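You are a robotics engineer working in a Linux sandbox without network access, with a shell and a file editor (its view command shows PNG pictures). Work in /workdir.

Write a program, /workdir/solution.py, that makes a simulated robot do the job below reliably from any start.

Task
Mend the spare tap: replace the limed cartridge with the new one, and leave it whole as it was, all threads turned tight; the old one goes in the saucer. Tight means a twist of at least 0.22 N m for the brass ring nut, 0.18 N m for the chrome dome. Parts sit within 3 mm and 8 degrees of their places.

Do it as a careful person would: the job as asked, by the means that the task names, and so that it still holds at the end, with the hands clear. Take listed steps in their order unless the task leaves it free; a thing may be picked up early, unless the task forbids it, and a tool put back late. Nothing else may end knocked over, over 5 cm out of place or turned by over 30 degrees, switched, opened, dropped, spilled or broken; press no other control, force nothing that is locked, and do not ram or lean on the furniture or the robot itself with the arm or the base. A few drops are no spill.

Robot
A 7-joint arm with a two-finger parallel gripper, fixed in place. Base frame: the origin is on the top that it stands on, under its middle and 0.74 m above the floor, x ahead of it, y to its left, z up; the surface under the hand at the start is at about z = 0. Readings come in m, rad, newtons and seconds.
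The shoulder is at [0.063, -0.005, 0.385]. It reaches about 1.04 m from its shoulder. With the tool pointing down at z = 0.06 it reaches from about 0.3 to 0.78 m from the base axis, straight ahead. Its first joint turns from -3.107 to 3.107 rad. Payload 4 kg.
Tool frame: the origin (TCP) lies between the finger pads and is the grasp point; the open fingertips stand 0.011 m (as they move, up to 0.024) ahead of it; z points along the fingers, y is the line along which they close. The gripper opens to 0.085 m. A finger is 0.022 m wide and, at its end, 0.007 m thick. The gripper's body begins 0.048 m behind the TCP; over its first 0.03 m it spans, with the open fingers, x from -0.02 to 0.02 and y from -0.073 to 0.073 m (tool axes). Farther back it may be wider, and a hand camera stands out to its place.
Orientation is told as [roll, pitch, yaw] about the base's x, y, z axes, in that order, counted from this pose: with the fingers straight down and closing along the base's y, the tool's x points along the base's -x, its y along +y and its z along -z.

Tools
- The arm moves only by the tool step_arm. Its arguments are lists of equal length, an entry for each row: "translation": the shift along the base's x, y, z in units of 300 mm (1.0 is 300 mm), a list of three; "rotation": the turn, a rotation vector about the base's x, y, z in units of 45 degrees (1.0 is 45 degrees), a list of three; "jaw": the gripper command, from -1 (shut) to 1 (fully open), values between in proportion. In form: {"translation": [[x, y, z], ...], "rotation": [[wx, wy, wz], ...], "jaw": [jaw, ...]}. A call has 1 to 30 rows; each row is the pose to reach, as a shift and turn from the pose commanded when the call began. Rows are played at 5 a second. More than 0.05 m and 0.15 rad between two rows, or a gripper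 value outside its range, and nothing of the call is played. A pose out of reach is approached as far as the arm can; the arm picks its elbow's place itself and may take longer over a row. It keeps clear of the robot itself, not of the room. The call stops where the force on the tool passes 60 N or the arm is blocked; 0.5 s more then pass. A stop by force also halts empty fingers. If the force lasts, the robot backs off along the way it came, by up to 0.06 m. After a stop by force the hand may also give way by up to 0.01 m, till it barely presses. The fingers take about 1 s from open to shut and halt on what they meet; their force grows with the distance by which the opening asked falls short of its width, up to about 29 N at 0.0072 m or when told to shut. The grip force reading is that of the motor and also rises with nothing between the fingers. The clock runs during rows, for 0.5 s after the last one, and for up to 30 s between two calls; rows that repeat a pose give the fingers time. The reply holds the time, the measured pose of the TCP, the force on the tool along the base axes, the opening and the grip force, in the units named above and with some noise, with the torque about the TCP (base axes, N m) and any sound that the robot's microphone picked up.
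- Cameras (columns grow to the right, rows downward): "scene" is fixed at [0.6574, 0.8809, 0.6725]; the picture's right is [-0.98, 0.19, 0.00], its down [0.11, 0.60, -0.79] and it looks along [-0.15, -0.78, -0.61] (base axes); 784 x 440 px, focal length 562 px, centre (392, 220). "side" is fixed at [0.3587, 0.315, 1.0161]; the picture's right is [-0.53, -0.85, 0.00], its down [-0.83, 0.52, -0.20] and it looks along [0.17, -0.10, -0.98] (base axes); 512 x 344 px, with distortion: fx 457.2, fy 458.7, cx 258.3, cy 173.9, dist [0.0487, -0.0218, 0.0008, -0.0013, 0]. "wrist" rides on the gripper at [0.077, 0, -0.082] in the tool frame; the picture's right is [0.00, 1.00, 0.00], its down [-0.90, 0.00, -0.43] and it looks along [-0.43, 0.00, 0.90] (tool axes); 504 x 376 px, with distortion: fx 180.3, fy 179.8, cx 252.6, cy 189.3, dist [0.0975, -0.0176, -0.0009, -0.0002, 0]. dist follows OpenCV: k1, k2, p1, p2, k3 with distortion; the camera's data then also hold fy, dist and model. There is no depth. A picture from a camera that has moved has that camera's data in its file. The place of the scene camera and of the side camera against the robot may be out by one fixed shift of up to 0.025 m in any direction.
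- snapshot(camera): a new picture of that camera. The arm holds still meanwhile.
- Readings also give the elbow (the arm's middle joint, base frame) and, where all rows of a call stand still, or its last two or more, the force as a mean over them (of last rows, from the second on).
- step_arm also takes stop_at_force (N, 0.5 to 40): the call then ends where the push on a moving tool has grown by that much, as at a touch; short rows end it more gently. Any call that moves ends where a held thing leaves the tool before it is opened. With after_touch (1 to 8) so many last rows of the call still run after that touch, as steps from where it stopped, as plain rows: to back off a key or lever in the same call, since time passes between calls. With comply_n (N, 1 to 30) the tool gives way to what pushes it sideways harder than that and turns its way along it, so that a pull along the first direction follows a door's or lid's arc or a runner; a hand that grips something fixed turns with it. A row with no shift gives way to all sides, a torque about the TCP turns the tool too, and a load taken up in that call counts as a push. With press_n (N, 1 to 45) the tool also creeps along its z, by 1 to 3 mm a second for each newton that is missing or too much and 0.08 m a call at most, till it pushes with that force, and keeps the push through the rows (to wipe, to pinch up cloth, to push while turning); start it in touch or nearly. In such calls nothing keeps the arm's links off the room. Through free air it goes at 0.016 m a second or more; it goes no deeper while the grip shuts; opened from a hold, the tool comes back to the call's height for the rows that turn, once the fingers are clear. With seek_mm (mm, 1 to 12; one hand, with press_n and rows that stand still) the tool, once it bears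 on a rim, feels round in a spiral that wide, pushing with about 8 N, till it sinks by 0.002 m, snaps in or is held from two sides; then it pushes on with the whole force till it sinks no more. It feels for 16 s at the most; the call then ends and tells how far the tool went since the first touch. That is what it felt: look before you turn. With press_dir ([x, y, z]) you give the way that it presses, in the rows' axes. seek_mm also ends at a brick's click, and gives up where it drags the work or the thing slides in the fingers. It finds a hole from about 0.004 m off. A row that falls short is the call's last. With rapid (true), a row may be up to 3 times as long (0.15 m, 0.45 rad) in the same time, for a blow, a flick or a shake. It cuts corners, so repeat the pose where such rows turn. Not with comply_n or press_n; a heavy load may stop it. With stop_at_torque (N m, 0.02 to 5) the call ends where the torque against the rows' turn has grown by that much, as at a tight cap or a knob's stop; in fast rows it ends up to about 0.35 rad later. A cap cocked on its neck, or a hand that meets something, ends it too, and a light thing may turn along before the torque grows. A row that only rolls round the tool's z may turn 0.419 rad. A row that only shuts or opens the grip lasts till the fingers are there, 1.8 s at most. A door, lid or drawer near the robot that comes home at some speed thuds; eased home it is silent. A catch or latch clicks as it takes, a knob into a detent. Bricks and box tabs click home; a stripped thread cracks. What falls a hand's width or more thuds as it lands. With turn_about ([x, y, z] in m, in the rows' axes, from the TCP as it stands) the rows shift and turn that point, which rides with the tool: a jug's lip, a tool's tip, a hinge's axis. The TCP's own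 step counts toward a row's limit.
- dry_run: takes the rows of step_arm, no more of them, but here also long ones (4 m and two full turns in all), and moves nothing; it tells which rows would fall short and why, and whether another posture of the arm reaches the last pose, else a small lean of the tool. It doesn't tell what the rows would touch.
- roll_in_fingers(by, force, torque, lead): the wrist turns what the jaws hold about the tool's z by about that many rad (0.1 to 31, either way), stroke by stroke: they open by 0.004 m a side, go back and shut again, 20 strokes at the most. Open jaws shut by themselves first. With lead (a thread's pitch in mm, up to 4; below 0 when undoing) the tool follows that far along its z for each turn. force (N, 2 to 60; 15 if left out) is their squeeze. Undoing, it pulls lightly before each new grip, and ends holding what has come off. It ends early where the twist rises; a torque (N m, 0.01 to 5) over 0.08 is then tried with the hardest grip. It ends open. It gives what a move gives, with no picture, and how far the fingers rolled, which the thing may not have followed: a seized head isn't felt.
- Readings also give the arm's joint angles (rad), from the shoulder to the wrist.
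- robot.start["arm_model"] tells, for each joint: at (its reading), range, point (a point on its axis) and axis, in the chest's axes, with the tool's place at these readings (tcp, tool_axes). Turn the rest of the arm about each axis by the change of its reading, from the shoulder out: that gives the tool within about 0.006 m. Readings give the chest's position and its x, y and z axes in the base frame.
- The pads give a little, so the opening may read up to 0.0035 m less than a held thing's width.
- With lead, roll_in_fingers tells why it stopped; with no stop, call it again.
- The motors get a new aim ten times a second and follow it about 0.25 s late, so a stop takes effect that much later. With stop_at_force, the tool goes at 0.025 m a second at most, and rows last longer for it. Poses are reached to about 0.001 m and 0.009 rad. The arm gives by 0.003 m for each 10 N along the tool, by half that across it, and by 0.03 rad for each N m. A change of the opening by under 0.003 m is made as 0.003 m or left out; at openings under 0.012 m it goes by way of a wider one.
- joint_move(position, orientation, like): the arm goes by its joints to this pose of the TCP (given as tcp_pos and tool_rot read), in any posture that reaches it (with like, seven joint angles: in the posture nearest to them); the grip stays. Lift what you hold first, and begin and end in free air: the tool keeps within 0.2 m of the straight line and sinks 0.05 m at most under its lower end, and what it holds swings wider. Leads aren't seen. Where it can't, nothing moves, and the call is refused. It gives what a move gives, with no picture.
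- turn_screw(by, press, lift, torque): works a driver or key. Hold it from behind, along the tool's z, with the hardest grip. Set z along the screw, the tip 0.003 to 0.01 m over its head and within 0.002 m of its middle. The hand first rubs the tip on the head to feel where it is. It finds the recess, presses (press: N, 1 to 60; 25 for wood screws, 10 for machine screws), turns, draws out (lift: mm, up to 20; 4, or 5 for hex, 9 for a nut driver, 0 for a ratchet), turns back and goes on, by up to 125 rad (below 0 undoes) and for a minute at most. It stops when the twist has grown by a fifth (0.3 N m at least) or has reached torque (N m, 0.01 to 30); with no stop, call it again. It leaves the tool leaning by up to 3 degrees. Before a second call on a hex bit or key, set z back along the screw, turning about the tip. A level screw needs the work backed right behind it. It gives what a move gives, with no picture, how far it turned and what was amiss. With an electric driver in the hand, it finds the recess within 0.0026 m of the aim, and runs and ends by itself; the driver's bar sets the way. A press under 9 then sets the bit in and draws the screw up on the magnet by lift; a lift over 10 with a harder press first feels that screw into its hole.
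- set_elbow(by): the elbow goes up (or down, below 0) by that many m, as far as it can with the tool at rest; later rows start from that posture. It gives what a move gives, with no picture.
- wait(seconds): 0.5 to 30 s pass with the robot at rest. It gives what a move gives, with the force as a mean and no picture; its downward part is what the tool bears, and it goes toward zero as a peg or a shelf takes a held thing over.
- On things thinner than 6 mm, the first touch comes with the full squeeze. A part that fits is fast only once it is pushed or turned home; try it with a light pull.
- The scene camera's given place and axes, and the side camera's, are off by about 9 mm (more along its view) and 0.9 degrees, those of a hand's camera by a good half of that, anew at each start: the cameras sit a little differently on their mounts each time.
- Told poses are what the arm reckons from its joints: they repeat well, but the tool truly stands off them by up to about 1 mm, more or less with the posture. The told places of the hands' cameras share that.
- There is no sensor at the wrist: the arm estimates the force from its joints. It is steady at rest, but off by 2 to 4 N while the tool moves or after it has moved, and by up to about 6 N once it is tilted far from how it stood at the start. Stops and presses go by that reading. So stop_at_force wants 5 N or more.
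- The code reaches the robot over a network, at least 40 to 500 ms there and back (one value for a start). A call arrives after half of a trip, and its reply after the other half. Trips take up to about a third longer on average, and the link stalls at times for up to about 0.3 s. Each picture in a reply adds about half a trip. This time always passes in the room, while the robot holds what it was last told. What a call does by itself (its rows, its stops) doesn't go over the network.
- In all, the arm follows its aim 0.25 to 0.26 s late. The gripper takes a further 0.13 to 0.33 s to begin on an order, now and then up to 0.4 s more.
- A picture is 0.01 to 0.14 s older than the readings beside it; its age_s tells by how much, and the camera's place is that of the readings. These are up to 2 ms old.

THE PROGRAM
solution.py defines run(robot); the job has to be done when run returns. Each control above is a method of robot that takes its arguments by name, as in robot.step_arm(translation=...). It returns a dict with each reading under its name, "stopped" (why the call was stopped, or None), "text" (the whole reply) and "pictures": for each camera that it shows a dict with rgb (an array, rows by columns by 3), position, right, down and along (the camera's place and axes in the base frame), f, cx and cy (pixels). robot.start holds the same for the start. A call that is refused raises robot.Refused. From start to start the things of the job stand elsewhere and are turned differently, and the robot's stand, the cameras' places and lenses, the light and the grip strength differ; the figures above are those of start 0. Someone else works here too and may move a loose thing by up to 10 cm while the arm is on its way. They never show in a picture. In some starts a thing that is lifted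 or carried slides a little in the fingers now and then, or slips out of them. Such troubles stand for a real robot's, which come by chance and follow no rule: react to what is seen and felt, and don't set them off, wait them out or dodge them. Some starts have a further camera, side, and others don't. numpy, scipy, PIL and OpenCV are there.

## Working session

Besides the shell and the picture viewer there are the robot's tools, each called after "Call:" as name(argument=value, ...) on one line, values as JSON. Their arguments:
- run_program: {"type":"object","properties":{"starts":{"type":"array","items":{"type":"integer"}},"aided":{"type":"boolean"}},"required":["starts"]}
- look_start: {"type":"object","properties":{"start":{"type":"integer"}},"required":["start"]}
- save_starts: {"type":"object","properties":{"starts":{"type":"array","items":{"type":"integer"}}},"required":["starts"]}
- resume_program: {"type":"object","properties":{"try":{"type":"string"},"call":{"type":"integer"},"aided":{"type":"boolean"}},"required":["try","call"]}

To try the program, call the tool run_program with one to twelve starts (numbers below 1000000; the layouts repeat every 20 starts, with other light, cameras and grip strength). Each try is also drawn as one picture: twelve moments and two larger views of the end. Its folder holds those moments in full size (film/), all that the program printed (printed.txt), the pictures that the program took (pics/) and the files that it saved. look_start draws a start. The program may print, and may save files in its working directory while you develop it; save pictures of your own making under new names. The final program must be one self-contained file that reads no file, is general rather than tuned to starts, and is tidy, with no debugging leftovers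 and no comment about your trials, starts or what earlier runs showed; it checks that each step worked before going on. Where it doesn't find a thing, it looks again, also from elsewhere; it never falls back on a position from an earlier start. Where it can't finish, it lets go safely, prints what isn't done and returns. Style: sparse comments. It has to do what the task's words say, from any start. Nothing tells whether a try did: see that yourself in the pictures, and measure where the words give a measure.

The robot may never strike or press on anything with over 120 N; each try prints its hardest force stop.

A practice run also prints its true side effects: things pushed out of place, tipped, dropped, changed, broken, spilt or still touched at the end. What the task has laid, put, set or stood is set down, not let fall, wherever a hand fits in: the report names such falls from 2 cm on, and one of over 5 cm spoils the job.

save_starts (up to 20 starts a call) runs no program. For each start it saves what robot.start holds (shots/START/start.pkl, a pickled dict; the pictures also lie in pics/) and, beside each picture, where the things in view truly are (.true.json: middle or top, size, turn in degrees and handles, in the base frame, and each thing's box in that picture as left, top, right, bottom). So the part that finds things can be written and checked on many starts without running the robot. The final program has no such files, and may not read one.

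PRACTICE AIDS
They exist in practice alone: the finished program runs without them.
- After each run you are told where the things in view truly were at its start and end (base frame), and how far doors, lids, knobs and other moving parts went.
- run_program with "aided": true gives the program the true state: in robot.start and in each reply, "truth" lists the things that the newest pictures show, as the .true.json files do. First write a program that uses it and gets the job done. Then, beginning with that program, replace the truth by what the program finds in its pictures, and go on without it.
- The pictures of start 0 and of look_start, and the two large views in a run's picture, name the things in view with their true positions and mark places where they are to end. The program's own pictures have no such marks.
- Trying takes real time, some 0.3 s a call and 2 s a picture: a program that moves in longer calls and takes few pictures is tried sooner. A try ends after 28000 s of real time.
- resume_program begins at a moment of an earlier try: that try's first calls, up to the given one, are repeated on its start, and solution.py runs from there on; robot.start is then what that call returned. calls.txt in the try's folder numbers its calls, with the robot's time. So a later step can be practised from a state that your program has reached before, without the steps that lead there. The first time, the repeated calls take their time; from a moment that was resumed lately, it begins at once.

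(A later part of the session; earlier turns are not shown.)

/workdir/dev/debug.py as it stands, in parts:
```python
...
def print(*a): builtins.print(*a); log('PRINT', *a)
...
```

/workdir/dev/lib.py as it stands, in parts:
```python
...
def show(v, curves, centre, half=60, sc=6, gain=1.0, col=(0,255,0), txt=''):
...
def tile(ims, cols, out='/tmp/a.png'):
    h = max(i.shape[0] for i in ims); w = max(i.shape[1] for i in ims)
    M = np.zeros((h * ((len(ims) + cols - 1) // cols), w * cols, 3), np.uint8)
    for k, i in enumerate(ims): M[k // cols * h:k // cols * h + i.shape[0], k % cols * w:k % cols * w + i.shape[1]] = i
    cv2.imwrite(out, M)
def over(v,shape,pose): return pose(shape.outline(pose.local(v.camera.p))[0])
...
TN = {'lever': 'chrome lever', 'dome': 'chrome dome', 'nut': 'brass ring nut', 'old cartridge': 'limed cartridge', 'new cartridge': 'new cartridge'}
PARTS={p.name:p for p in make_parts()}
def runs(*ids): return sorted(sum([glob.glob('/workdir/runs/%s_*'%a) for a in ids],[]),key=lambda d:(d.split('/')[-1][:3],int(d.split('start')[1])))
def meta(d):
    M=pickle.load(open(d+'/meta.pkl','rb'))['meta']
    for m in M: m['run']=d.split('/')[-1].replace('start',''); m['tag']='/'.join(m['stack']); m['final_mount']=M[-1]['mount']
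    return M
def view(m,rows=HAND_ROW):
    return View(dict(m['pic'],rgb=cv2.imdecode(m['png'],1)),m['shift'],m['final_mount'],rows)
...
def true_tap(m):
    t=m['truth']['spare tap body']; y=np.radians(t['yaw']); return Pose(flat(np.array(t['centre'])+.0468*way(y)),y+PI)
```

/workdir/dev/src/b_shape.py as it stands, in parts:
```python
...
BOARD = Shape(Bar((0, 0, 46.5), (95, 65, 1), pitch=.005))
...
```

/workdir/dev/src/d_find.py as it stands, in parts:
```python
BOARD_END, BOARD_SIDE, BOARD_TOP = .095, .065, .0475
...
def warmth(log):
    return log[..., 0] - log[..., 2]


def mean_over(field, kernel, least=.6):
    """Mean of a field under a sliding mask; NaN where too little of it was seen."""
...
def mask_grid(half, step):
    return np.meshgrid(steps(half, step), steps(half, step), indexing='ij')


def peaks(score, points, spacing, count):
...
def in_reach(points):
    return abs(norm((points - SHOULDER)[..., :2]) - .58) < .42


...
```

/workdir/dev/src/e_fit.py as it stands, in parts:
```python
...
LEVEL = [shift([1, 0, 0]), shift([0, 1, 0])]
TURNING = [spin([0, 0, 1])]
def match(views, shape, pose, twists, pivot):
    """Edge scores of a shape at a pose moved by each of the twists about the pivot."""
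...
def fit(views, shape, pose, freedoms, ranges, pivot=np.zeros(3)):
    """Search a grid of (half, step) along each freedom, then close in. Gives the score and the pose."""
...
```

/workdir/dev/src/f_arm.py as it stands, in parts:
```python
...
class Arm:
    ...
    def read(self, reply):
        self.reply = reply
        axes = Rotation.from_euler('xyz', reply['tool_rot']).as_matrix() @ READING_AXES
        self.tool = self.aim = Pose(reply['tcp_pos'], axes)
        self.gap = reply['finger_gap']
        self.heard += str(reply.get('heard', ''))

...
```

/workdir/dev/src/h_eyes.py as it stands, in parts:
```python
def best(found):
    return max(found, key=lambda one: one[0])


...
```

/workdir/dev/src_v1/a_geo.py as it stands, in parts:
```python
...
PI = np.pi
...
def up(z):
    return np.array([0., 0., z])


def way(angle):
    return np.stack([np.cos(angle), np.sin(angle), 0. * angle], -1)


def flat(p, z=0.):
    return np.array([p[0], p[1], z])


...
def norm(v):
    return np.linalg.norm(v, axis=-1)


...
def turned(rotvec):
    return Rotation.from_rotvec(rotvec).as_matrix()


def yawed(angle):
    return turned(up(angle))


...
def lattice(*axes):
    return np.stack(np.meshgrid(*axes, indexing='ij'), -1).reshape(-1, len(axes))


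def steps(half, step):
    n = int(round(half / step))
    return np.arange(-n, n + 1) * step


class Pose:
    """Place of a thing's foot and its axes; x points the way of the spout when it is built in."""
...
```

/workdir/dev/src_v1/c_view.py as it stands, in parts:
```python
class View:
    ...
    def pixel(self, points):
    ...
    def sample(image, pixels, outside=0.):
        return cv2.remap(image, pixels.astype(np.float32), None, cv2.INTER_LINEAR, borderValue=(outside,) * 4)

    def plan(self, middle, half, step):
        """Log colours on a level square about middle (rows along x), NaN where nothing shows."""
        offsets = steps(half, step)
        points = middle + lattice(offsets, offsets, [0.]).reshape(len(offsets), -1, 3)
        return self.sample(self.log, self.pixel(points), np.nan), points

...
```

Call:
run_program(starts=[40,41,42,43,45,46,47,50,52,55,58,59], aided=true)

```text
start 40: the program ran to its end; ended at 569 s after 296 calls; force stops 0; side effects: tp worn was dropped, not set down; tp lever was dropped, not set down; tp nut was dropped, not set down; tp new was dropped, not set down; picture: runs/026_start40/film.png
truly, at the start (base frame, m): spare tap body middle [0.511, 0.238, 0.067], turned -106.0 degrees; new cartridge middle [0.401, 0.024, 0.033], turned -150.0 degrees; chrome dome middle [0.498, 0.193, 0.137], turned -106.0 degrees; chrome lever middle [0.508, 0.228, 0.173], turned -106.0 degrees; scrap top [0.772, 0.331, 0.005], turned -108.0 degrees
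truly, at the end (base frame, m): spare tap body middle [0.511, 0.238, 0.067], turned -106.0 degrees; new cartridge middle [0.672, 0.099, 0.017], turned 172.0 degrees; brass ring nut middle [0.251, 0.363, 0.01], turned -3.0 degrees; chrome dome middle [0.471, 0.001, 0.019], turned -134.0 degrees; chrome lever middle [0.314, 0.319, 0.012], turned -69.0 degrees; limed cartridge middle [0.518, 0.452, 0.033], turned -165.0 degrees; scrap top [0.772, 0.331, 0.005], turned -108.0 degrees; spare tap leaflet middle [0.585, -0.141, 0.133], turned -146.0 degrees; saucer middle [0.772, 0.331, 0.011], turned -108.0 degrees
{'lev': (0.012, 176), 'dom': (0.019, 0), 'nut': (0.01, 180), 'old': (0.033, 0), 'new': (0.017, 90)}
t 568.8 calls 296 pics 40

start 41: the program ran to its end; ended at 481 s after 262 calls; force stops 0; side effects: tp worn was dropped, not set down; tp nut was dropped, not set down; tp new was dropped, not set down; tp lever was dropped, not set down; picture: runs/026_start41/film.png
truly, at the start (base frame, m): spare tap body middle [0.468, -0.118, 0.067], turned 149.0 degrees; new cartridge middle [0.21, -0.195, 0.033], turned 170.0 degrees; chrome dome middle [0.428, -0.094, 0.137], turned 149.0 degrees; chrome lever middle [0.459, -0.113, 0.173], turned 149.0 degrees; scrap top [0.738, -0.199, 0.005], turned 170.0 degrees
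truly, at the end (base frame, m): spare tap body middle [0.467, -0.119, 0.067], turned 150.0 degrees; new cartridge middle [0.631, 0.025, 0.017], turned 77.0 degrees; brass ring nut middle [0.569, -0.285, 0.01], turned 41.0 degrees; chrome dome middle [0.231, 0.071, 0.019], turned -56.0 degrees; chrome lever middle [0.653, -0.033, 0.016], turned 177.0 degrees; limed cartridge middle [0.678, 0.042, 0.033], turned -166.0 degrees; scrap top [0.738, -0.199, 0.005], turned 170.0 degrees
^^^^^^^^^^^
  File "solution.py", line 690, in look_from
    self.arm.travel(place, heading)
    ~~~~~~~~~~~~~~~^^^^^^^^^^^^^^^^
  File "solution.py", line 532, in travel
    self.go(flat(p, z), heading, lean)
    ~~~~~~~^^^^^^^^^^^^^^^^^^^^^^^^^^^
  File "solution.py", line 507, in go
    return all(self.play(list(some), **stops) for some in np.array_split(rows, calls))
  File "solution.py", line 507, in <genexpr>
    return all(self.play(list(some), **stops) for some in np.array_split(rows, calls))
               ~~~~~~~~~^^^^^^^^^^^^^^^^^^^^^
  File "solution.py", line 488, in play
    raise Trouble(f'the move was stopped ({sign})')
<run_path>.Trouble: the move was stopped (out of reach)

t 481.1 calls 262 pics 29

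start 42: the program ran to its end; ended at 558 s after 302 calls; force stops 0; side effects: tp worn was dropped, not set down; tp nut was dropped, not set down; tp lever was dropped, not set down; tp new was dropped, not set down; picture: runs/026_start42/film.png
truly, at the start (base frame, m): spare tap body middle [0.61, 0.098, 0.067], turned -137.0 degrees; new cartridge middle [0.432, 0.038, 0.033], turned -129.0 degrees; chrome dome middle [0.576, 0.066, 0.137], turned -137.0 degrees; chrome lever middle [0.602, 0.091, 0.173], turned -137.0 degrees; scrap top [0.809, 0.334, 0.005], turned -114.0 degrees; spare tap leaflet middle [0.634, -0.165, 0.133], turned -134.0 degrees
truly, at the end (base frame, m): spare tap body middle [0.61, 0.098, 0.067], turned -137.0 degrees; new cartridge middle [0.449, 0.248, 0.033], turned -172.0 degrees; brass ring nut middle [0.38, 0.223, 0.01], turned -110.0 degrees; chrome dome middle [0.501, -0.087, 0.019], turned 114.0 degrees; chrome lever middle [0.461, 0.32, 0.016], turned -5.0 degrees; limed cartridge middle [0.454, -0.065, 0.017], turned -41.0 degrees; scrap top [0.809, 0.334, 0.005], turned -114.0 degrees; spare tap leaflet middle [0.634, -0.165, 0.133], turned -134.0 degrees; saucer middle [0.809, 0.334, 0.011], turned -114.0 degrees
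{'lev': (0.016, 90), 'dom': (0.019, 180), 'nut': (0.01, 0), 'old': (0.017, 90), 'new': (0.033, 0)}
t 557.4 calls 302 pics 40

start 43: the program ran to its end; ended at 521 s after 305 calls; force stops 0; side effects: tp worn was dropped, not set down; picture: runs/026_start43/film.png
truly, at the start (base frame, m): spare tap body middle [0.554, 0.108, 0.067], turned -104.0 degrees; new cartridge middle [0.358, -0.034, 0.033], turned -140.0 degrees; chrome dome middle [0.543, 0.063, 0.137], turned -104.0 degrees; chrome lever middle [0.551, 0.098, 0.173], turned -104.0 degrees; scrap top [0.737, 0.27, 0.005], turned -133.0 degrees
truly, at the end (base frame, m): spare tap body middle [0.554, 0.108, 0.067], turned -104.0 degrees; new cartridge middle [0.424, 0.035, 0.019], turned -12.0 degrees; chrome dome middle [0.393, -0.149, 0.027], turned -164.0 degrees; chrome lever middle [0.514, 0.233, 0.016], turned -153.0 degrees; limed cartridge middle [0.23, 0.339, 0.019], turned -142.0 degrees; scrap top [0.737, 0.27, 0.005], turned -133.0 degrees; spare tap leaflet middle [0.561, -0.225, 0.133], turned -136.0 degrees
{'lev': (0.016, 0), 'dom': (0.027, 90), 'nut': (0.01, 0), 'old': (0.019, 90), 'new': (0.019, 90)}
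t 520.7 calls 305 pics 40

start 45: the program ran to its end; ended at 83 s after 45 calls; force stops 0; side effects: none; picture: runs/026_start45/film.png
truly, at the start (base frame, m): spare tap body middle [0.05, 0.497, 0.067], turned -113.0 degrees; new cartridge middle [0.131, 0.251, 0.033], turned -73.0 degrees; chrome dome middle [0.032, 0.454, 0.137], turned -113.0 degrees; chrome lever middle [0.046, 0.488, 0.173], turned -113.0 degrees; scrap top [0.139, 0.793, 0.005], turned -55.0 degrees
truly, at the end (base frame, m): spare tap body middle [0.05, 0.497, 0.067], turned -113.0 degrees; new cartridge middle [0.131, 0.251, 0.033], turned -73.0 degrees; chrome dome middle [0.032, 0.454, 0.137], turned -113.0 degrees; chrome lever middle [0.046, 0.488, 0.173], turned -113.0 degrees; scrap top [0.139, 0.793, 0.005], turned -55.0 degrees
^^^
  File "solution.py", line 669, in look_round
    self.arm.travel(p, azimuth(p) + turn)
    ~~~~~~~~~~~~~~~^^^^^^^^^^^^^^^^^^^^^^
  File "solution.py", line 532, in travel
    self.go(flat(p, z), heading, lean)
    ~~~~~~~^^^^^^^^^^^^^^^^^^^^^^^^^^^
  File "solution.py", line 507, in go
    return all(self.play(list(some), **stops) for some in np.array_split(rows, calls))
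  File "solution.py", line 507, in <genexpr>
    return all(self.play(list(some), **stops) for some in np.array_split(rows, calls))
               ~~~~~~~~~^^^^^^^^^^^^^^^^^^^^^
  File "solution.py", line 488, in play
    raise Trouble(f'the move was stopped ({sign})')
<run_path>.Trouble: the move was stopped (blocked)

t 83.1 calls 45 pics 14

start 46: the program ran to its end; ended at 401 s after 223 calls; force stops 0; side effects: tp new was dropped, not set down; tp lever was dropped, not set down; tp nut was dropped, not set down; picture: runs/026_start46/film.png
truly, at the start (base frame, m): spare tap body middle [0.539, 0.192, 0.067], turned -124.0 degrees; new cartridge middle [0.365, 0.114, 0.033], turned -148.0 degrees; chrome dome middle [0.513, 0.153, 0.137], turned -124.0 degrees; chrome lever middle [0.533, 0.183, 0.173], turned -124.0 degrees; scrap top [0.693, 0.41, 0.005], turned -141.0 degrees; spare tap leaflet middle [0.618, -0.041, 0.133], turned -134.0 degrees
truly, at the end (base frame, m): spare tap body middle [0.539, 0.191, 0.067], turned -124.0 degrees; new cartridge middle [0.269, 0.29, 0.017], turned -103.0 degrees; brass ring nut middle [0.433, 0.465, 0.01], turned -98.0 degrees; chrome dome middle [0.391, 0.435, 0.019], turned -87.0 degrees; chrome lever middle [0.462, 0.221, 0.016], turned 62.0 degrees; limed cartridge middle [0.512, 0.151, 0.139], turned -124.0 degrees; scrap top [0.693, 0.41, 0.005], turned -141.0 degrees; saucer middle [0.693, 0.41, 0.011], turned -141.0 degrees
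the move was stopped (out of reach)
job.arm.set_fingers(.08); job.arm.rise(TRAVEL)
                                                                           ~~~~~~~~~~~~^^^^^^^^
  File "solution.py", line 525, in rise
    self.go(flat(self.aim.p, z))
    ~~~~~~~^^^^^^^^^^^^^^^^^^^^^
  File "solution.py", line 507, in go
    return all(self.play(list(some), **stops) for some in np.array_split(rows, calls))
  File "solution.py", line 507, in <genexpr>
    return all(self.play(list(some), **stops) for some in np.array_split(rows, calls))
               ~~~~~~~~~^^^^^^^^^^^^^^^^^^^^^
  File "solution.py", line 488, in play
    raise Trouble(f'the move was stopped ({sign})')
<run_path>.Trouble: the move was stopped (out of reach)

t 400.4 calls 223 pics 21

start 47: the program ran to its end; ended at 554 s after 304 calls; force stops 0; side effects: tp worn was dropped, not set down; picture: runs/026_start47/film.png
truly, at the start (base frame, m): spare tap body middle [0.494, 0.279, 0.067], turned -122.0 degrees; new cartridge middle [0.389, 0.064, 0.033], turned -137.0 degrees; chrome dome middle [0.47, 0.239, 0.137], turned -122.0 degrees; chrome lever middle [0.489, 0.27, 0.173], turned -122.0 degrees; scrap top [0.774, 0.367, 0.005], turned -159.0 degrees; spare tap leaflet middle [0.569, -0.067, 0.133], turned -129.0 degrees
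truly, at the end (base frame, m): spare tap body middle [0.494, 0.278, 0.067], turned -122.0 degrees; new cartridge middle [0.336, 0.145, 0.033], turned -132.0 degrees; brass ring nut middle [0.375, 0.076, 0.01], turned 169.0 degrees; chrome dome middle [0.296, 0.207, 0.019], turned -17.0 degrees; chrome lever middle [0.421, 0.452, 0.016], turned -131.0 degrees; limed cartridge middle [0.704, 0.242, 0.033], turned -152.0 degrees; scrap top [0.774, 0.367, 0.005], turned -159.0 degrees; spare tap leaflet middle [0.569, -0.067, 0.133], turned -129.0 degrees
the fingers did not close on the new cartridge
{'lev': (0.016, 0), 'dom': (0.019, 0), 'nut': (0.01, 0), 'old': (0.033, 0), 'new': (0.033, 0)}
t 553.2 calls 304 pics 40

start 50: the program ran to its end; ended at 561 s after 312 calls; force stops 0; side effects: tp worn was dropped, not set down; picture: runs/026_start50/film.png
truly, at the start (base frame, m): spare tap body middle [0.588, 0.194, 0.067], turned -139.0 degrees; new cartridge middle [0.432, 0.098, 0.033], turned -145.0 degrees; chrome dome middle [0.553, 0.164, 0.137], turned -139.0 degrees; chrome lever middle [0.58, 0.187, 0.173], turned -139.0 degrees; scrap top [0.815, 0.447, 0.005], turned -146.0 degrees; spare tap leaflet middle [0.724, -0.001, 0.133], turned -139.0 degrees
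truly, at the end (base frame, m): spare tap body middle [0.587, 0.194, 0.067], turned -139.0 degrees; new cartridge middle [0.479, 0.232, 0.017], turned 20.0 degrees; brass ring nut middle [0.389, 0.042, 0.01], turned -168.0 degrees; chrome dome middle [0.377, 0.166, 0.019], turned -123.0 degrees; chrome lever middle [0.651, 0.291, 0.016], turned 124.0 degrees; limed cartridge middle [0.29, 0.284, 0.033], turned -178.0 degrees; scrap top [0.815, 0.447, 0.005], turned -146.0 degrees; spare tap leaflet middle [0.724, -0.001, 0.133], turned -139.0 degrees
{'lev': (0.016, 90), 'dom': (0.019, 0), 'nut': (0.01, 0), 'old': (0.033, 0), 'new': (0.017, 90)}
t 561.0 calls 312 pics 40

start 52: the program ran to its end; ended at 162 s after 82 calls; force stops 0; side effects: none; picture: runs/026_start52/film.png
truly, at the start (base frame, m): spare tap body middle [0.622, 0.269, 0.067], turned 158.0 degrees; new cartridge middle [0.455, 0.068, 0.033], turned -134.0 degrees; chrome dome middle [0.579, 0.287, 0.137], turned 158.0 degrees; chrome lever middle [0.612, 0.273, 0.173], turned 158.0 degrees; scrap top [0.776, 0.401, 0.005], turned -140.0 degrees
truly, at the end (base frame, m): spare tap body middle [0.622, 0.269, 0.067], turned 158.0 degrees; new cartridge middle [0.414, 0.08, 0.017], turned 166.0 degrees; chrome dome middle [0.579, 0.287, 0.137], turned 158.0 degrees; chrome lever middle [0.495, 0.503, 0.016], turned -99.0 degrees; limed cartridge middle [0.577, 0.287, 0.139], turned 158.0 degrees; scrap top [0.776, 0.401, 0.005], turned -140.0 degrees; saucer middle [0.776, 0.401, 0.011], turned -140.0 degrees
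the move was stopped (out of reach)
job.arm.set_fingers(.08); job.arm.rise(TRAVEL)
                                                                           ~~~~~~~~~~~~^^^^^^^^
  File "solution.py", line 525, in rise
    self.go(flat(self.aim.p, z))
    ~~~~~~~^^^^^^^^^^^^^^^^^^^^^
  File "solution.py", line 507, in go
    return all(self.play(list(some), **stops) for some in np.array_split(rows, calls))
  File "solution.py", line 507, in <genexpr>
    return all(self.play(list(some), **stops) for some in np.array_split(rows, calls))
               ~~~~~~~~~^^^^^^^^^^^^^^^^^^^^^
  File "solution.py", line 488, in play
    raise Trouble(f'the move was stopped ({sign})')
<run_path>.Trouble: the move was stopped (out of reach)

t 161.7 calls 82 pics 19

start 55: the program ran to its end; ended at 618 s after 320 calls; force stops 0; side effects: tp worn was dropped, not set down; picture: runs/026_start55/film.png
truly, at the start (base frame, m): spare tap body middle [0.467, 0.127, 0.067], turned -124.0 degrees; new cartridge middle [0.354, -0.041, 0.033], turned -131.0 degrees; chrome dome middle [0.44, 0.089, 0.137], turned -124.0 degrees; chrome lever middle [0.461, 0.119, 0.173], turned -124.0 degrees; scrap top [0.64, 0.268, 0.005], turned -146.0 degrees; saucer middle [0.64, 0.268, 0.011], turned -146.0 degrees
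truly, at the end (base frame, m): spare tap body middle [0.466, 0.127, 0.067], turned -124.0 degrees; new cartridge middle [0.281, 0.291, 0.033], turned 85.0 degrees; brass ring nut middle [0.525, 0.454, 0.01], turned 171.0 degrees; chrome dome middle [0.391, 0.417, 0.019], turned -11.0 degrees; chrome lever middle [0.581, 0.098, 0.016], turned 19.0 degrees; limed cartridge middle [0.32, -0.205, 0.018], turned -79.0 degrees; scrap top [0.64, 0.268, 0.005], turned -146.0 degrees; saucer middle [0.64, 0.268, 0.011], turned -146.0 degrees
{'lev': (0.016, 0), 'dom': (0.019, 0), 'nut': (0.01, 0), 'old': (0.018, 90), 'new': (0.033, 0)}
t 616.9 calls 320 pics 40

start 58: the program ran to its end; ended at 439 s after 221 calls; force stops 0; side effects: tp nut was dropped, not set down; tp lever was dropped, not set down; tp new was dropped, not set down; picture: runs/026_start58/film.png
truly, at the start (base frame, m): spare tap body middle [0.479, 0.161, 0.067], turned -143.0 degrees; new cartridge middle [0.376, -0.02, 0.033], turned -127.0 degrees; chrome dome middle [0.441, 0.134, 0.137], turned -143.0 degrees; chrome lever middle [0.471, 0.155, 0.173], turned -143.0 degrees; scrap top [0.722, 0.337, 0.005], turned -161.0 degrees
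truly, at the end (base frame, m): spare tap body middle [0.479, 0.161, 0.067], turned -143.0 degrees; new cartridge middle [0.369, 0.226, 0.017], turned -142.0 degrees; brass ring nut middle [0.564, 0.364, 0.01], turned -152.0 degrees; chrome dome middle [0.689, 0.237, 0.019], turned -59.0 degrees; chrome lever middle [0.308, 0.303, 0.016], turned -21.0 degrees; limed cartridge middle [0.44, 0.132, 0.139], turned -143.0 degrees; scrap top [0.722, 0.337, 0.005], turned -161.0 degrees; saucer middle [0.722, 0.337, 0.011], turned -161.0 degrees
the move was stopped (out of reach)
job.arm.set_fingers(.08); job.arm.rise(TRAVEL)
                                                                           ~~~~~~~~~~~~^^^^^^^^
  File "solution.py", line 525, in rise
    self.go(flat(self.aim.p, z))
    ~~~~~~~^^^^^^^^^^^^^^^^^^^^^
  File "solution.py", line 507, in go
    return all(self.play(list(some), **stops) for some in np.array_split(rows, calls))
  File "solution.py", line 507, in <genexpr>
    return all(self.play(list(some), **stops) for some in np.array_split(rows, calls))
               ~~~~~~~~~^^^^^^^^^^^^^^^^^^^^^
  File "solution.py", line 488, in play
    raise Trouble(f'the move was stopped ({sign})')
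<run_path>.Trouble: the move was stopped (out of reach)

t 438.9 calls 221 pics 21

start 59: the program ran to its end; ended at 73 s after 46 calls; force stops 0; side effects: none; picture: runs/026_start59/film.png
truly, at the start (base frame, m): spare tap body middle [0.388, 0.257, 0.067], turned 21.0 degrees; new cartridge middle [0.645, 0.297, 0.033], turned 7.0 degrees; chrome dome middle [0.431, 0.274, 0.137], turned 21.0 degrees; chrome lever middle [0.397, 0.261, 0.173], turned 21.0 degrees; scrap top [0.105, 0.341, 0.005], turned 27.0 degrees; spare tap leaflet middle [0.47, 0.53, 0.133], turned 0.0 degrees; saucer middle [0.105, 0.341, 0.011], turned 27.0 degrees
truly, at the end (base frame, m): spare tap body middle [0.388, 0.257, 0.067], turned 21.0 degrees; new cartridge middle [0.645, 0.297, 0.033], turned 7.0 degrees; chrome dome middle [0.431, 0.274, 0.137], turned 21.0 degrees; chrome lever middle [0.397, 0.261, 0.173], turned 21.0 degrees; scrap top [0.105, 0.341, 0.005], turned 27.0 degrees; saucer middle [0.105, 0.341, 0.011], turned 27.0 degrees
~~~~~~~~~^^
  File "solution.py", line 1166, in g
    try: r = f(*a, **k)
             ~^^^^^^^^^
  File "solution.py", line 731, in survey
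    self.chart(views, tap)
    ~~~~~~~~~~^^^^^^^^^^^^
  File "solution.py", line 1166, in g
    try: r = f(*a, **k)
             ~^^^^^^^^^
  File "solution.py", line 759, in chart
    self.board = self.find_board(Pose(tap([.02, 0., 0.]), tap.yaw))
                 ~~~~~~~~~~~~~~~^^^^^^^^^^^^^^^^^^^^^^^^^^^^^^^^^^^
  File "solution.py", line 1166, in g
    try: r = f(*a, **k)
             ~^^^^^^^^^
  File "solution.py", line 782, in find_board
    raise Trouble('the board of the tap was not found')
<run_path>.Trouble: the board of the tap was not found

t 72.9 calls 46 pics 16
```

```bash
cd /workdir; for s in 41 46 52 58 45; do echo == $s; grep -m1 -B3 "out of reach\|blocked" runs/026_start$s/log.txt | grep -v TRUTH | cut -c1-330; done; grep -A14 -m1 "> find_board" runs/026_start59/log.txt | grep -v "step_arm\|pic " | cut -c1-120;  grep "find_mark\|< calibrate" runs/026_start59/log.txt | cut -c1-200
```

```text
== 41
   pic 29
   . 260 step_arm  t 475.0 [0.3556, 0.0714, 0.3224] F [-0.4, 1.7, -1.5] Tz -0.14 gap 0.0597 q7 -2.677 
   . 261 step_arm  t 478.4 [0.1631, 0.1152, 0.3229] F [0.5, 1.3, 0.3] Tz 0.03 gap 0.0597 q7 -1.567 
   . 262 step_arm  t 481.1 [0.0239, 0.1478, 0.3228] F [1.9, 1.9, 0.2] Tz -0.08 gap 0.0597 q7 -1.096 out of reach, approached as far as the arm can: row 10 (row 10: the arm would meet the robot's body; short by 0.009 m and 0.07 rad)
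== 46
 . 220 step_arm  t 395.6 [0.4494, 0.4525, 0.1832] F [-1.3, -2.6, 0.1] Tz 0.0 gap 0.0476 q7 0.201 
 . 221 step_arm  t 397.4 [0.4532, 0.5111, 0.1835] F [0.5, -3.7, -1.3] Tz -0.1 gap 0.058 q7 0.272 out of reach, approached as far as the arm can: row 3 (row 3: joint 4 at its end (1 is at the shoulder); short by 0.016 m and 0.07 rad) // heard: thud
== 52
 . 79 step_arm  t 152.8 [0.4582, 0.462, 0.1337] F [1.0, 0.3, -2.5] Tz -0.15 gap 0.0421 q7 0.353 
 . 80 step_arm  t 154.5 [0.5275, 0.4528, 0.1339] F [-0.6, -0.2, 1.4] Tz 0.09 gap 0.052 q7 0.51 out of reach, approached as far as the arm can: row 4 (row 4: joint 4 at its end (1 is at the shoulder); short by 0.011 m and 0.017 rad) // heard: thud
== 58
 . 217 step_arm  t 433.1 [0.6193, 0.4013, 0.1401] F [-1.1, 0.2, -0.9] Tz -0.05 gap 0.058 q7 0.286 heard: thud
 . 218 step_arm  t 434.8 [0.6196, 0.4012, 0.1406] F [-1.5, 0.2, -1.1] Tz -0.03 gap 0.0612 q7 0.286 
 . 219 step_arm  t 435.9 [0.6196, 0.4012, 0.1406] F [-1.4, 0.3, -1.1] Tz -0.04 gap 0.0612 q7 0.286 out of reach, approached as far as the arm can: row 1 (row 1: joint 4 at its end (1 is at the shoulder); short by 0.032 m and 0.0 rad)
== 45
    . 42 step_arm  t 74.9 [0.0311, 0.4539, 0.4299] F [1.1, 1.5, -0.7] Tz -0.02 gap 0.0852 q7 1.606 
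    pic 14
    . 44 step_arm  t 79.2 [0.0313, 0.4544, 0.4301] F [0.2, -0.9, -0.6] Tz -0.2 gap 0.0852 q7 -0.288 
    . 45 step_arm  t 83.1 [0.0308, 0.4543, 0.4299] F [1.6, 0.5, 0.6] Tz 0.04 gap 0.0852 q7 -2.07 stops so far: 1 // stopped in row 17: the arm was blocked (arm near the robot's body); the commanded pose is now the measured one
    > find_board ( P(0.4123 0.2668 0.0000 y-159.3 t0))
     < fit (0.9729 P(0.3488 0.1558 0.0000 y-159.3 t0)) cpu 0.2
     < fit (0.7510 P(0.4112 0.2662 0.0000 y-158.7 t0)) cpu 0.1
     < fit (1.0221 P(0.3505 0.1560 0.0000 y-158.5 t0)) cpu 0.1
     < fit (0.7508 P(0.4111 0.2662 0.0000 y21.3 t0)) cpu 0.0
     < fit (0.2545 P(0.3341 0.2134 0.0000 y82.7 t0)) cpu 0.1
     < fit (0.8404 P(0.4413 0.1890 0.0000 y22.5 t0)) cpu 0.1
     < fit (0.5868 P(0.3173 0.2278 0.0000 y-158.5 t0)) cpu 0.2
     < fit (0.3094 P(0.3404 0.1687 0.0000 y-156.8 t0)) cpu 0.1
     < fit (0.5874 P(0.3175 0.2278 0.0000 y-158.5 t0)) cpu 0.1
    < find_mark (0.4542 [0.432  0.2738 0.182 ] 3.4847) cpu 0.1
    < find_mark (0.6161 [0.4328 0.274  0.182 ] 3.5262) cpu 0.0
    < find_mark (0.5037 [0.4298 0.2721 0.182 ] 3.4964) cpu 0.0
    < find_mark (0.3805 [0.4331 0.274  0.182 ] 3.5147) cpu 0.0
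    < find_mark (0.6117 [0.43   0.2755 0.182 ] 3.5134) cpu 0.0
    < find_mark (0.5559 [0.4308 0.2733 0.182 ] 3.4812) cpu 0.0
    < find_mark (0.6238 [0.4307 0.2723 0.182 ] 3.5215) cpu 0.0
    < find_mark (0.5289 [0.4298 0.2758 0.182 ] 3.4880) cpu 0.0
    < calibrate ([-0.002  -0.      0.0059  0.0061  0.0085 -0.    ] [0.4311 0.2739 0.    ] [0.1583 0.1289 0.1801 0.0765 0.2235 0.2039 0.5889 0.167 ]) cpu 0.0
   < calibrate_on P(0.4311 0.2739 0.0000 y-159.3 t0) cpu 0.3
```

```bash
cd /workdir; cat > /tmp/t.py <<'EOF'
exec(open('/workdir/dev/lib.py').read())
def sides(v,P):
    out=[]
    for k in range(4):
        n=way(P.yaw+k*PI/2); t=way(P.yaw+k*PI/2+PI/2); a,b=(BOARD_END,BOARD_SIDE)[::1-2*(k%2)]
        pts=P.p+up(BOARD_TOP)+a*n+np.outer(np.linspace(-b,b,30),t)
        o,i=(v.sample(v.log,v.pixel(pts+s*.004*n)[None],np.nan)[0] for s in (1,-1))
        d=np.clip((o-i)[:,:2].mean(1),-.3,.3)+np.clip(warmth(o-i),-.2,.2)
        out.append(np.nanmean(d) if np.isfinite(d).sum()>5 else np.nan)
    return np.array(out)
R=[]
for d in runs('024','025','026'):
    M=[m for m in meta(d) if m['stack'][-1]=='find_board' and m['p'][2]<.3]
    for m in M[::3]+M[-1:]:
        v=view(m); T=true_tap(m); B=Pose(T([.02,0,0]),T.yaw)
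        if norm(flat(v.camera.p-B.p))>.015: continue
        s,P=fit([v],BOARD,B,LEVEL+TURNING,[(.004,.002),(.004,.002),(.04,.02)]); st=sides(v,P)
        worst=-9; we=0
        for k in range(14):
            rng=np.random.default_rng(k); G=Pose(B([[.03,0,0],[-.03,0,0],[0,.03,0],[0,-.03,0]][k]) if k<4 else B.p+way(rng.uniform(0,7))*rng.uniform(.03,.1),B.yaw)
            s2,P2=fit([v],BOARD,G,LEVEL+TURNING,[(.012,.004),(.012,.004),(.04,.04)])
            if norm(P2.p-B.p)>.008: worst=max(worst,np.nanmin(sides(v,P2))); we=max(we,s2)
        R.append([s,np.nanmin(st),we,worst,np.isnan(st).sum()])
        if np.nanmin(st)<.12 or worst>.1: print(m['run'],m['n'],m['held'],'%.2f'%s,st,'false %.2f %.2f'%(we,worst))
R=np.array(R); print(len(R)); print(np.percentile(R,[0,5,50,95,100],axis=0))
EOF
python3 /tmp/t.py 2>&1 | tail -30; grep -n "joint_move" runs/026_start45/log.txt | cut -c1-200; sed -n 1,3p runs/026_start45/calls.txt | cut -c1-200
```

```text
025_27 65 nut 0.93 [0.27 0.37 0.03 0.26] false 0.69 0.09
025_27 76 None 1.01 [0.27 0.41 0.03 0.28] false 0.73 0.07
025_27 76 None 1.01 [0.27 0.41 0.03 0.28] false 0.73 0.07
025_29 33 new cartridge 1.03 [0.24 0.45 0.3  0.26] false 0.63 0.11
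025_30 45 None 0.79 [0.2  0.4  0.02 0.32] false 0.75 0.04
025_30 56 None 0.82 [0.24 0.38 0.02 0.3 ] false 0.74 0.04
025_36 20 None 1.15 [0.35 0.43 0.23 0.36] false 0.85 0.14
025_36 32 new cartridge 1.17 [0.35 0.43 0.24 0.37] false 0.84 0.15
025_36 47 None 1.10 [0.33 0.43 0.22 0.34] false 0.88 0.15
026_43 21 None 1.00 [0.07 0.38 0.4  0.3 ] false 0.99 0.05
026_43 22 None 1.00 [0.05 0.38 0.4  0.29] false 1.00 0.05
026_47 12 None 1.15 [0.25 0.38 0.05 0.17] false 0.86 0.03
026_47 21 None 1.16 [0.29 0.38 0.06 0.2 ] false 0.88 0.04
026_47 22 None 1.14 [0.29 0.38 0.05 0.19] false 0.87 0.04
026_50 21 None 0.98 [0.04 0.26 0.37 0.41] false 0.79 0.03
026_50 22 None 0.99 [0.06 0.27 0.36 0.41] false 0.77 0.05
026_52 12 None 1.06 [-0.02  0.46  0.4   0.41] false 0.70 0.04
026_52 19 None 1.05 [-0.01  0.46  0.4   0.41] false 0.70 0.04
026_55 12 None 1.00 [0.28 0.38 0.   0.19] false 0.72 0.00
026_55 21 None 1.04 [0.3  0.37 0.05 0.13] false 0.74 0.04
026_55 22 None 1.06 [0.3  0.37 0.05 0.13] false 0.75 0.02
026_58 12 None 1.08 [0.02 0.2  0.26 0.49] false 0.81 0.04
026_58 21 None 1.17 [0.01 0.16 0.37 0.49] false 0.76 0.09
026_58 21 None 1.17 [0.01 0.16 0.37 0.49] false 0.76 0.09
117
[[ 0.72 -0.02  0.54  0.    0.  ]
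 [ 0.75  0.02  0.6   0.01  0.  ]
 [ 0.96  0.19  0.75  0.04  0.  ]
 [ 1.17  0.28  0.93  0.11  0.  ]
 [ 1.2   0.3   1.1   0.15  1.  ]]
16:   . 3 joint_move  t 9.2 [0.1637, 0.5064, 0.4297] F [0.4, 0.7, -1.3] Tz -0.13 gap 0.0852 q7 0.11 
1 1.4 s step_arm
2 4.8 s step_arm
3 9.2 s joint_move
```

View /workdir/runs/026_start45/film.png

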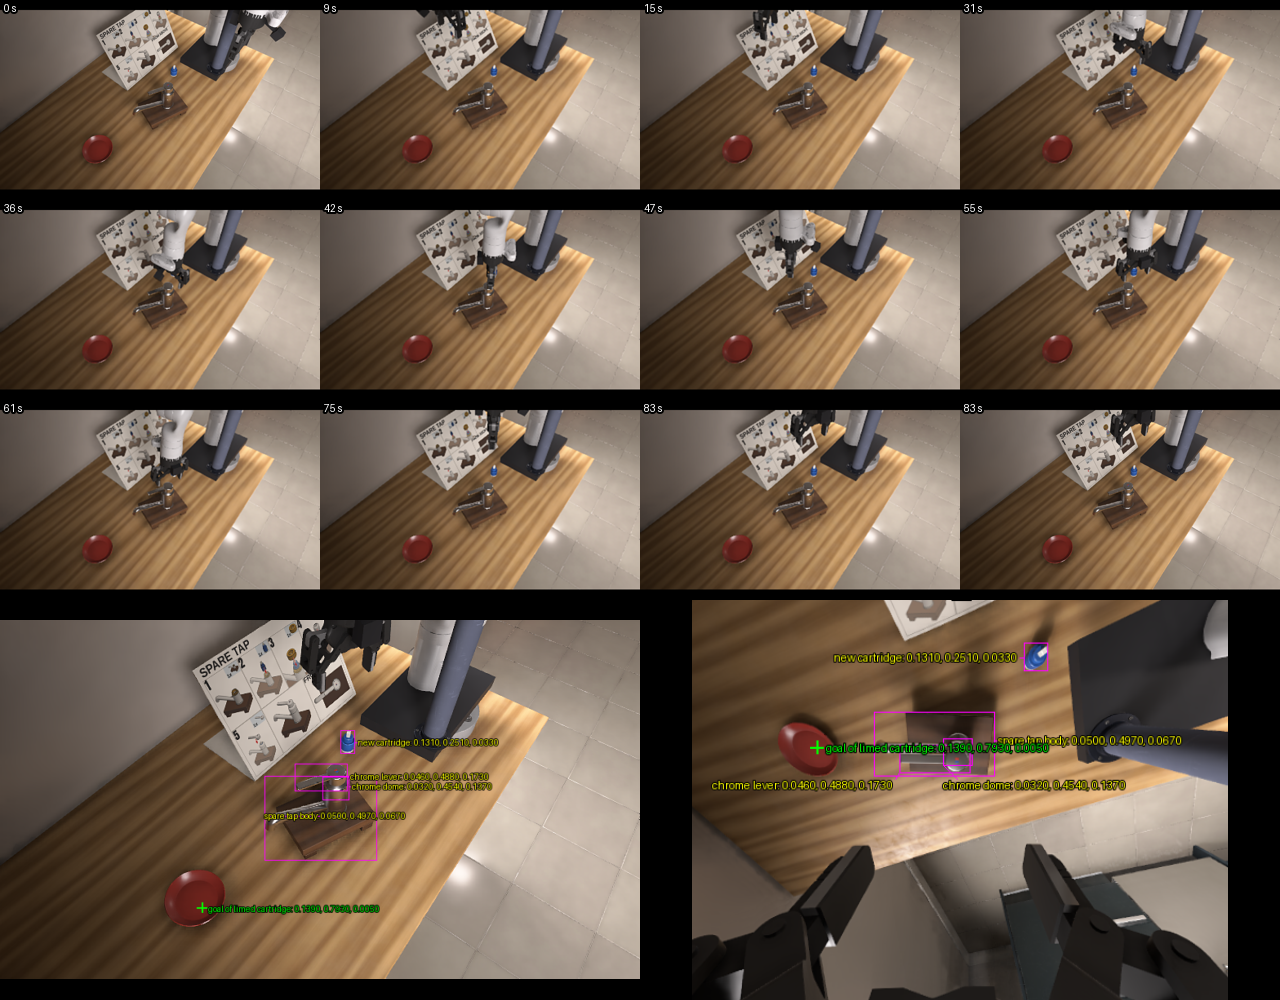

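```bash
cd /workdir; cat > dev/t_change.py <<'EOF'
exec(open('/workdir/dev/lib.py').read())
def novelty(before, after, middle, half=.55, step=.004):
    fields=[]
    for old,new in zip(before,after):
        (a,points),(b,_)=(v.plan(flat(middle,.0),half,step) for v in (old,new))
        d=b-a
        seen=np.isfinite(d).all(-1); d=np.nan_to_num(d)
        d=d-np.median(d[seen],0)*seen[...,None]
        wide=np.stack([cv2.medianBlur(np.clip(128+64*d[...,k],0,255).astype(np.uint8),31) for k in range(3)],-1)/64.-2
        e=abs(d-wide).mean(-1)+abs(warmth(d-wide))
        fields.append(mean_over(np.where(seen,e.clip(0,.8),np.nan),np.hypot(*mask_grid(.02,step))<=.02))
    return np.array(fields),points
ims=[]
for d in runs('026'):
    M=meta(d); A=[m for m in M if m['stack'][-1]=='chart' ]; B=[m for m in M if m['stack'][-1]=='again']
    if not B: continue
    T=true_tap(B[0]); F,pts=novelty([view(m) for m in A],[view(m) for m in B],T.p)
    n=np.isfinite(F).sum(0); S=np.sort(np.nan_to_num(F,nan=-1),0); sc=np.where(n>=2,S[1],S[2]*.8)
    sc=np.where(in_reach(pts),sc,np.nan)
    tr={k:np.array(B[-1]['truth'][v]['centre']) for k,v in TN.items()}; tr['tap']=T.p
    out=[]
    for s,p,_ in peaks(sc,pts,.06,10):
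        k=min(tr,key=lambda k:norm((tr[k]-p)[:2])); dd=norm((tr[k]-p)[:2]); out.append('%s%.0f:%.2f'%(k[:3],dd*1000,s) if dd<.06 else '?:%.2f'%s)
    print(d[-2:],' '.join(out))
    if len(ims)<12:
        for f in (np.nan_to_num(F[0]),np.nan_to_num(sc)): ims.append(cv2.cvtColor(np.clip(f*500,0,255).astype(np.uint8),8))
        ims.append(np.clip(np.nan_to_num(np.exp(view(B[0]).plan(T.p,.55,.004)[0])),0,255).astype(np.uint8)[:,:,::-1])
tile(ims,6)
EOF
python3 dev/t_change.py
```

```text
40 new9:0.80 nut13:0.78 ?:0.77 dom12:0.72 tap6:0.63 lev26:0.62 old11:0.57 ?:0.40 lev36:0.30 dom49:0.29
41 new3:0.80 ?:0.77 nut4:0.77 dom16:0.77 lev27:0.69 tap16:0.60 lev42:0.44 ?:0.43 ?:0.38 old13:0.36
42 nut8:0.80 new10:0.79 ?:0.78 dom9:0.66 lev27:0.62 tap25:0.60 ?:0.51 old43:0.48 tap39:0.42 lev48:0.38
43 nut10:0.80 new8:0.78 dom27:0.78 ?:0.77 old21:0.68 tap27:0.60 lev24:0.59 lev53:0.48 dom34:0.47 ?:0.41
47 nut15:0.80 new7:0.78 dom11:0.76 lev50:0.72 tap11:0.59 lev11:0.46 old9:0.42 ?:0.38 ?:0.23 tap52:0.22
50 new16:0.80 nut10:0.79 ?:0.78 dom9:0.75 lev39:0.62 tap4:0.57 old15:0.44 ?:0.43 ?:0.33 lev38:0.28
55 ?:0.78 nut10:0.78 dom25:0.76 new6:0.76 lev41:0.71 tap8:0.64 lev32:0.54 old10:0.50 new55:0.47 dom37:0.47
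```

View /tmp/a.png

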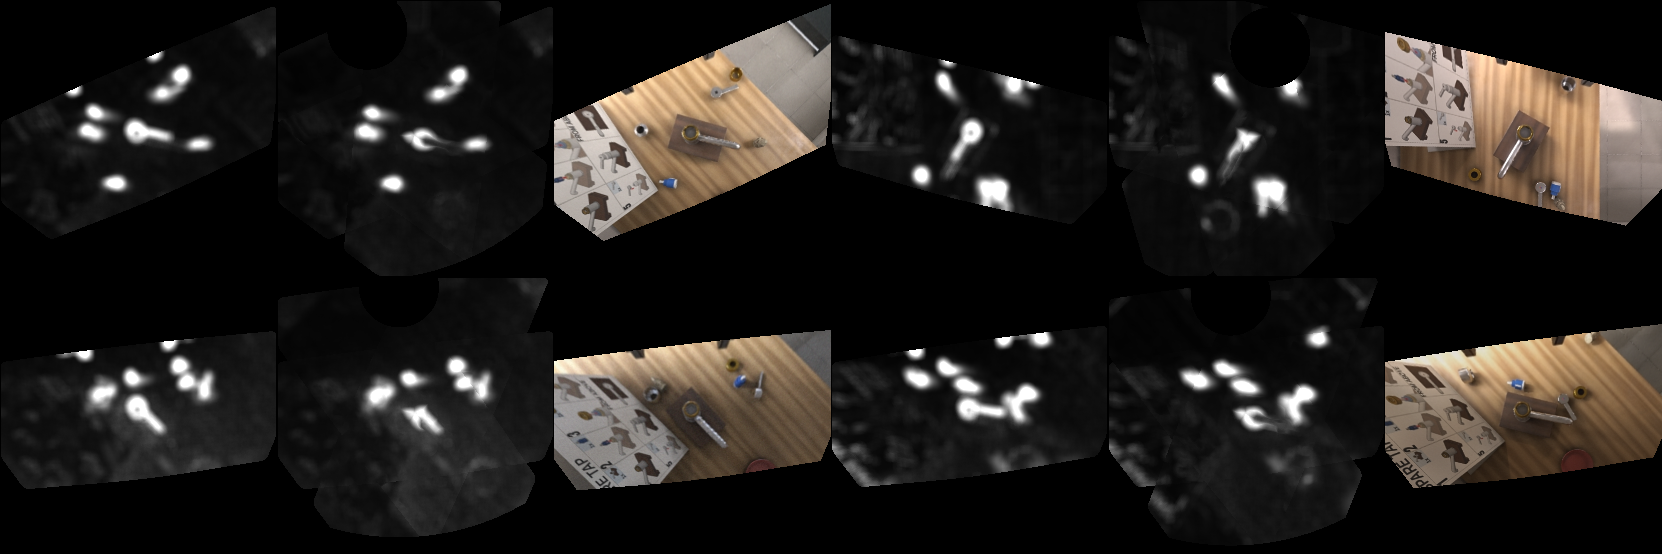

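```bash
cd /workdir; cat > dev/t_rest.py <<'EOF'
exec(open('/workdir/dev/lib.py').read())
import time
def rests(part):
    I=np.eye(3); out=[('up',I)]
    if part.name=='lever':
        out+=[('inv',turned([0,PI-.07,0]))]+[('side',turned([0,.14,0])@turned([s*PI/2,0,0])) for s in (1,-1)]
    else:
        out+=[('side',turned([0,PI/2,0]))]
        if part.pitch: out+=[('inv',turned([0,PI,0]))]
    return out
def rest_pose(part,p,axes):
    pts=part.shape.points; mid=(pts.min(0)+pts.max(0))/2
    return Pose(p-flat(axes@mid)-up((pts@axes.T)[:,2].min()),axes),mid
def classify(views,part,p):
    res=[]
    for name,R in rests(part):
        round_=part.name!='lever' and name!='side'
        c=[]
        for yaw in ([0.] if round_ else np.arange(24)*PI/12):
            P,mid=rest_pose(part,p,yawed(yaw)@R)
            tw=lattice(steps(.036,.003),steps(.036,.003),[0.],[0.],[0.],[0.] if round_ else [-.087,0,.087])
            s=match(views,part.shape,P,tw,P(mid)); b=tw[s.argmax()]
            c.append((s.max(),rest_pose(part,p+b[:3],yawed(yaw+b[5])@R)[0]))
        c.sort(key=lambda o:-o[0])
        r=[fit(views,part.shape,P,LEVEL+TURNING,[(.003,.0015)]*2+[(0 if round_ else .09,.03)],mid) for _,P in c[:4]]
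        res.append((*best(r),name))
    return sorted(res,key=lambda o:-o[0])
if __name__=='__main__':
  ims=[]
  for d in runs(*sys.argv[1:]):
    M=meta(d)
    for name,part in PARTS.items():
        ms=[m for m in M if m['stack'][0]=='close '+name]
        if not ms: continue
        V=[view(m) for m in ms]; t=ms[-1]['truth'][TN[name]]; c=np.array(t['centre']); t0=time.time()
        res=classify(V,part,flat(c)+[.008,-.006,0]); s,P,n=res[0]
        pts=part.shape.points; mid=(pts.min(0)+pts.max(0))/2
        print(d[-2:],name[:3],len(V),'tilt',t.get('tilt'),' '.join('%s %.2f'%(o[2],o[0]) for o in res),'err',(P(mid)-c)*1000,'%.1fs'%(time.time()-t0),'' if abs(np.degrees(P.tilt)-t.get('tilt'))<10 else 'WRONG')
        if t.get('tilt'): ims+=[show(v,[over(v,part.shape,P)],c,45,3,txt=d[-2:]+name[:3]) for v in V[:2]]
  tile(ims,7)
EOF
python3 dev/t_rest.py 026
```

```text
40 lev 3 tilt 176 inv 0.61 up 0.60 side 0.52 side 0.44 err [-0.05 -0.95  7.26] 12.9s 
40 dom 3 tilt 0 up 1.14 side 0.39 inv 0.35 err [ 0.41  0.   -0.13] 3.1s 
40 nut 3 tilt 180 inv 1.07 up 0.62 side 0.49 err [-0.41  1.02 -0.25] 2.8s 
40 old 3 tilt 0 up 0.70 side 0.32 err [-0.91  0.39 -0.13] 3.6s 
40 new 3 tilt 90 side 0.90 up 0.42 err [0.5  0.49 1.75] 3.8s 
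41 lev 3 tilt 0 up 1.46 inv 0.69 side 0.60 side 0.55 err [-0.53 -0.09 -0.58] 11.8s 
41 dom 1 tilt 180 inv 1.03 side 0.96 up 0.61 err [-0.23 -1.05 -0.13] 0.9s 
42 lev 3 tilt 90 side 0.99 side 0.73 up 0.47 inv 0.46 err [ 0.34 -0.68 -0.49] 11.4s 
42 dom 3 tilt 180 inv 1.33 side 0.79 up 0.55 err [ 0.4   0.75 -0.13] 2.8s 
42 nut 3 tilt 0 up 1.46 inv 0.63 side 0.48 err [ 0.04 -0.49 -0.25] 2.7s 
42 old 3 tilt 90 side 0.60 up 0.36 err [-0.59  0.76  1.75] 3.3s 
42 new 3 tilt 0 up 0.97 side 0.39 err [-0.72  0.   -0.12] 3.3s 
43 lev 3 tilt 0 up 1.22 inv 0.64 side 0.58 side 0.47 err [ 0.78  0.87 -0.58] 11.8s 
43 dom 3 tilt 90 side 0.86 inv 0.37 up 0.34 err [ 0.86 -0.09 -0.5 ] 3.3s 
43 nut 3 tilt 0 up 1.65 inv 0.73 side 0.67 err [ 0.78  0.29 -0.25] 3.1s 
43 old 3 tilt 90 side 0.77 up 0.40 err [ 0.03  0.2  -0.25] 3.8s 
43 new 3 tilt 90 side 0.86 up 0.42 err [ 0.13  0.49 -0.25] 3.7s 
47 lev 3 tilt 0 up 1.05 inv 0.55 side 0.51 side 0.45 err [ 0.04 -1.11 -0.58] 15.1s 
47 dom 3 tilt 0 up 1.42 side 0.59 inv 0.48 err [-0.09 -0.47 -0.12] 3.9s 
47 nut 3 tilt 0 up 1.62 inv 0.71 side 0.52 err [ 0.3   0.2  -0.25] 4.0s 
47 old 3 tilt 0 up 0.79 side 0.34 err [ 0.77  0.48 -0.12] 4.9s 
47 new 3 tilt 0 up 1.12 side 0.50 err [-0.44  0.82 -0.12] 4.7s 
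50 lev 3 tilt 90 side 1.36 side 0.93 inv 0.66 up 0.55 err [ 0.68  0.   -0.49] 16.7s 
50 dom 3 tilt 0 up 1.35 side 0.52 inv 0.48 err [ 0.5   0.77 -0.12] 3.4s 
50 nut 3 tilt 0 up 1.49 inv 0.69 side 0.55 err [ 0.7   0.47 -0.25] 3.6s 
50 old 3 tilt 0 up 0.76 side 0.36 err [-0.13  1.   -0.13] 4.4s 
50 new 3 tilt 90 side 0.79 up 0.40 err [0.41 0.67 1.75] 4.3s 
55 lev 3 tilt 0 up 1.25 inv 0.63 side 0.62 side 0.58 err [-0.41 -0.82 -0.58] 15.1s 
55 dom 3 tilt 0 up 1.24 inv 0.46 side 0.45 err [ 0.12  0.09 -0.12] 4.0s 
55 nut 3 tilt 0 up 1.54 inv 0.66 side 0.51 err [-0.45  0.09 -0.25] 3.3s 
55 old 3 tilt 90 side 0.75 up 0.44 err [-0.82  0.73  0.75] 3.7s 
55 new 3 tilt 0 up 1.16 side 0.43 err [-2.32 -2.27 -0.12] 3.4s 
```

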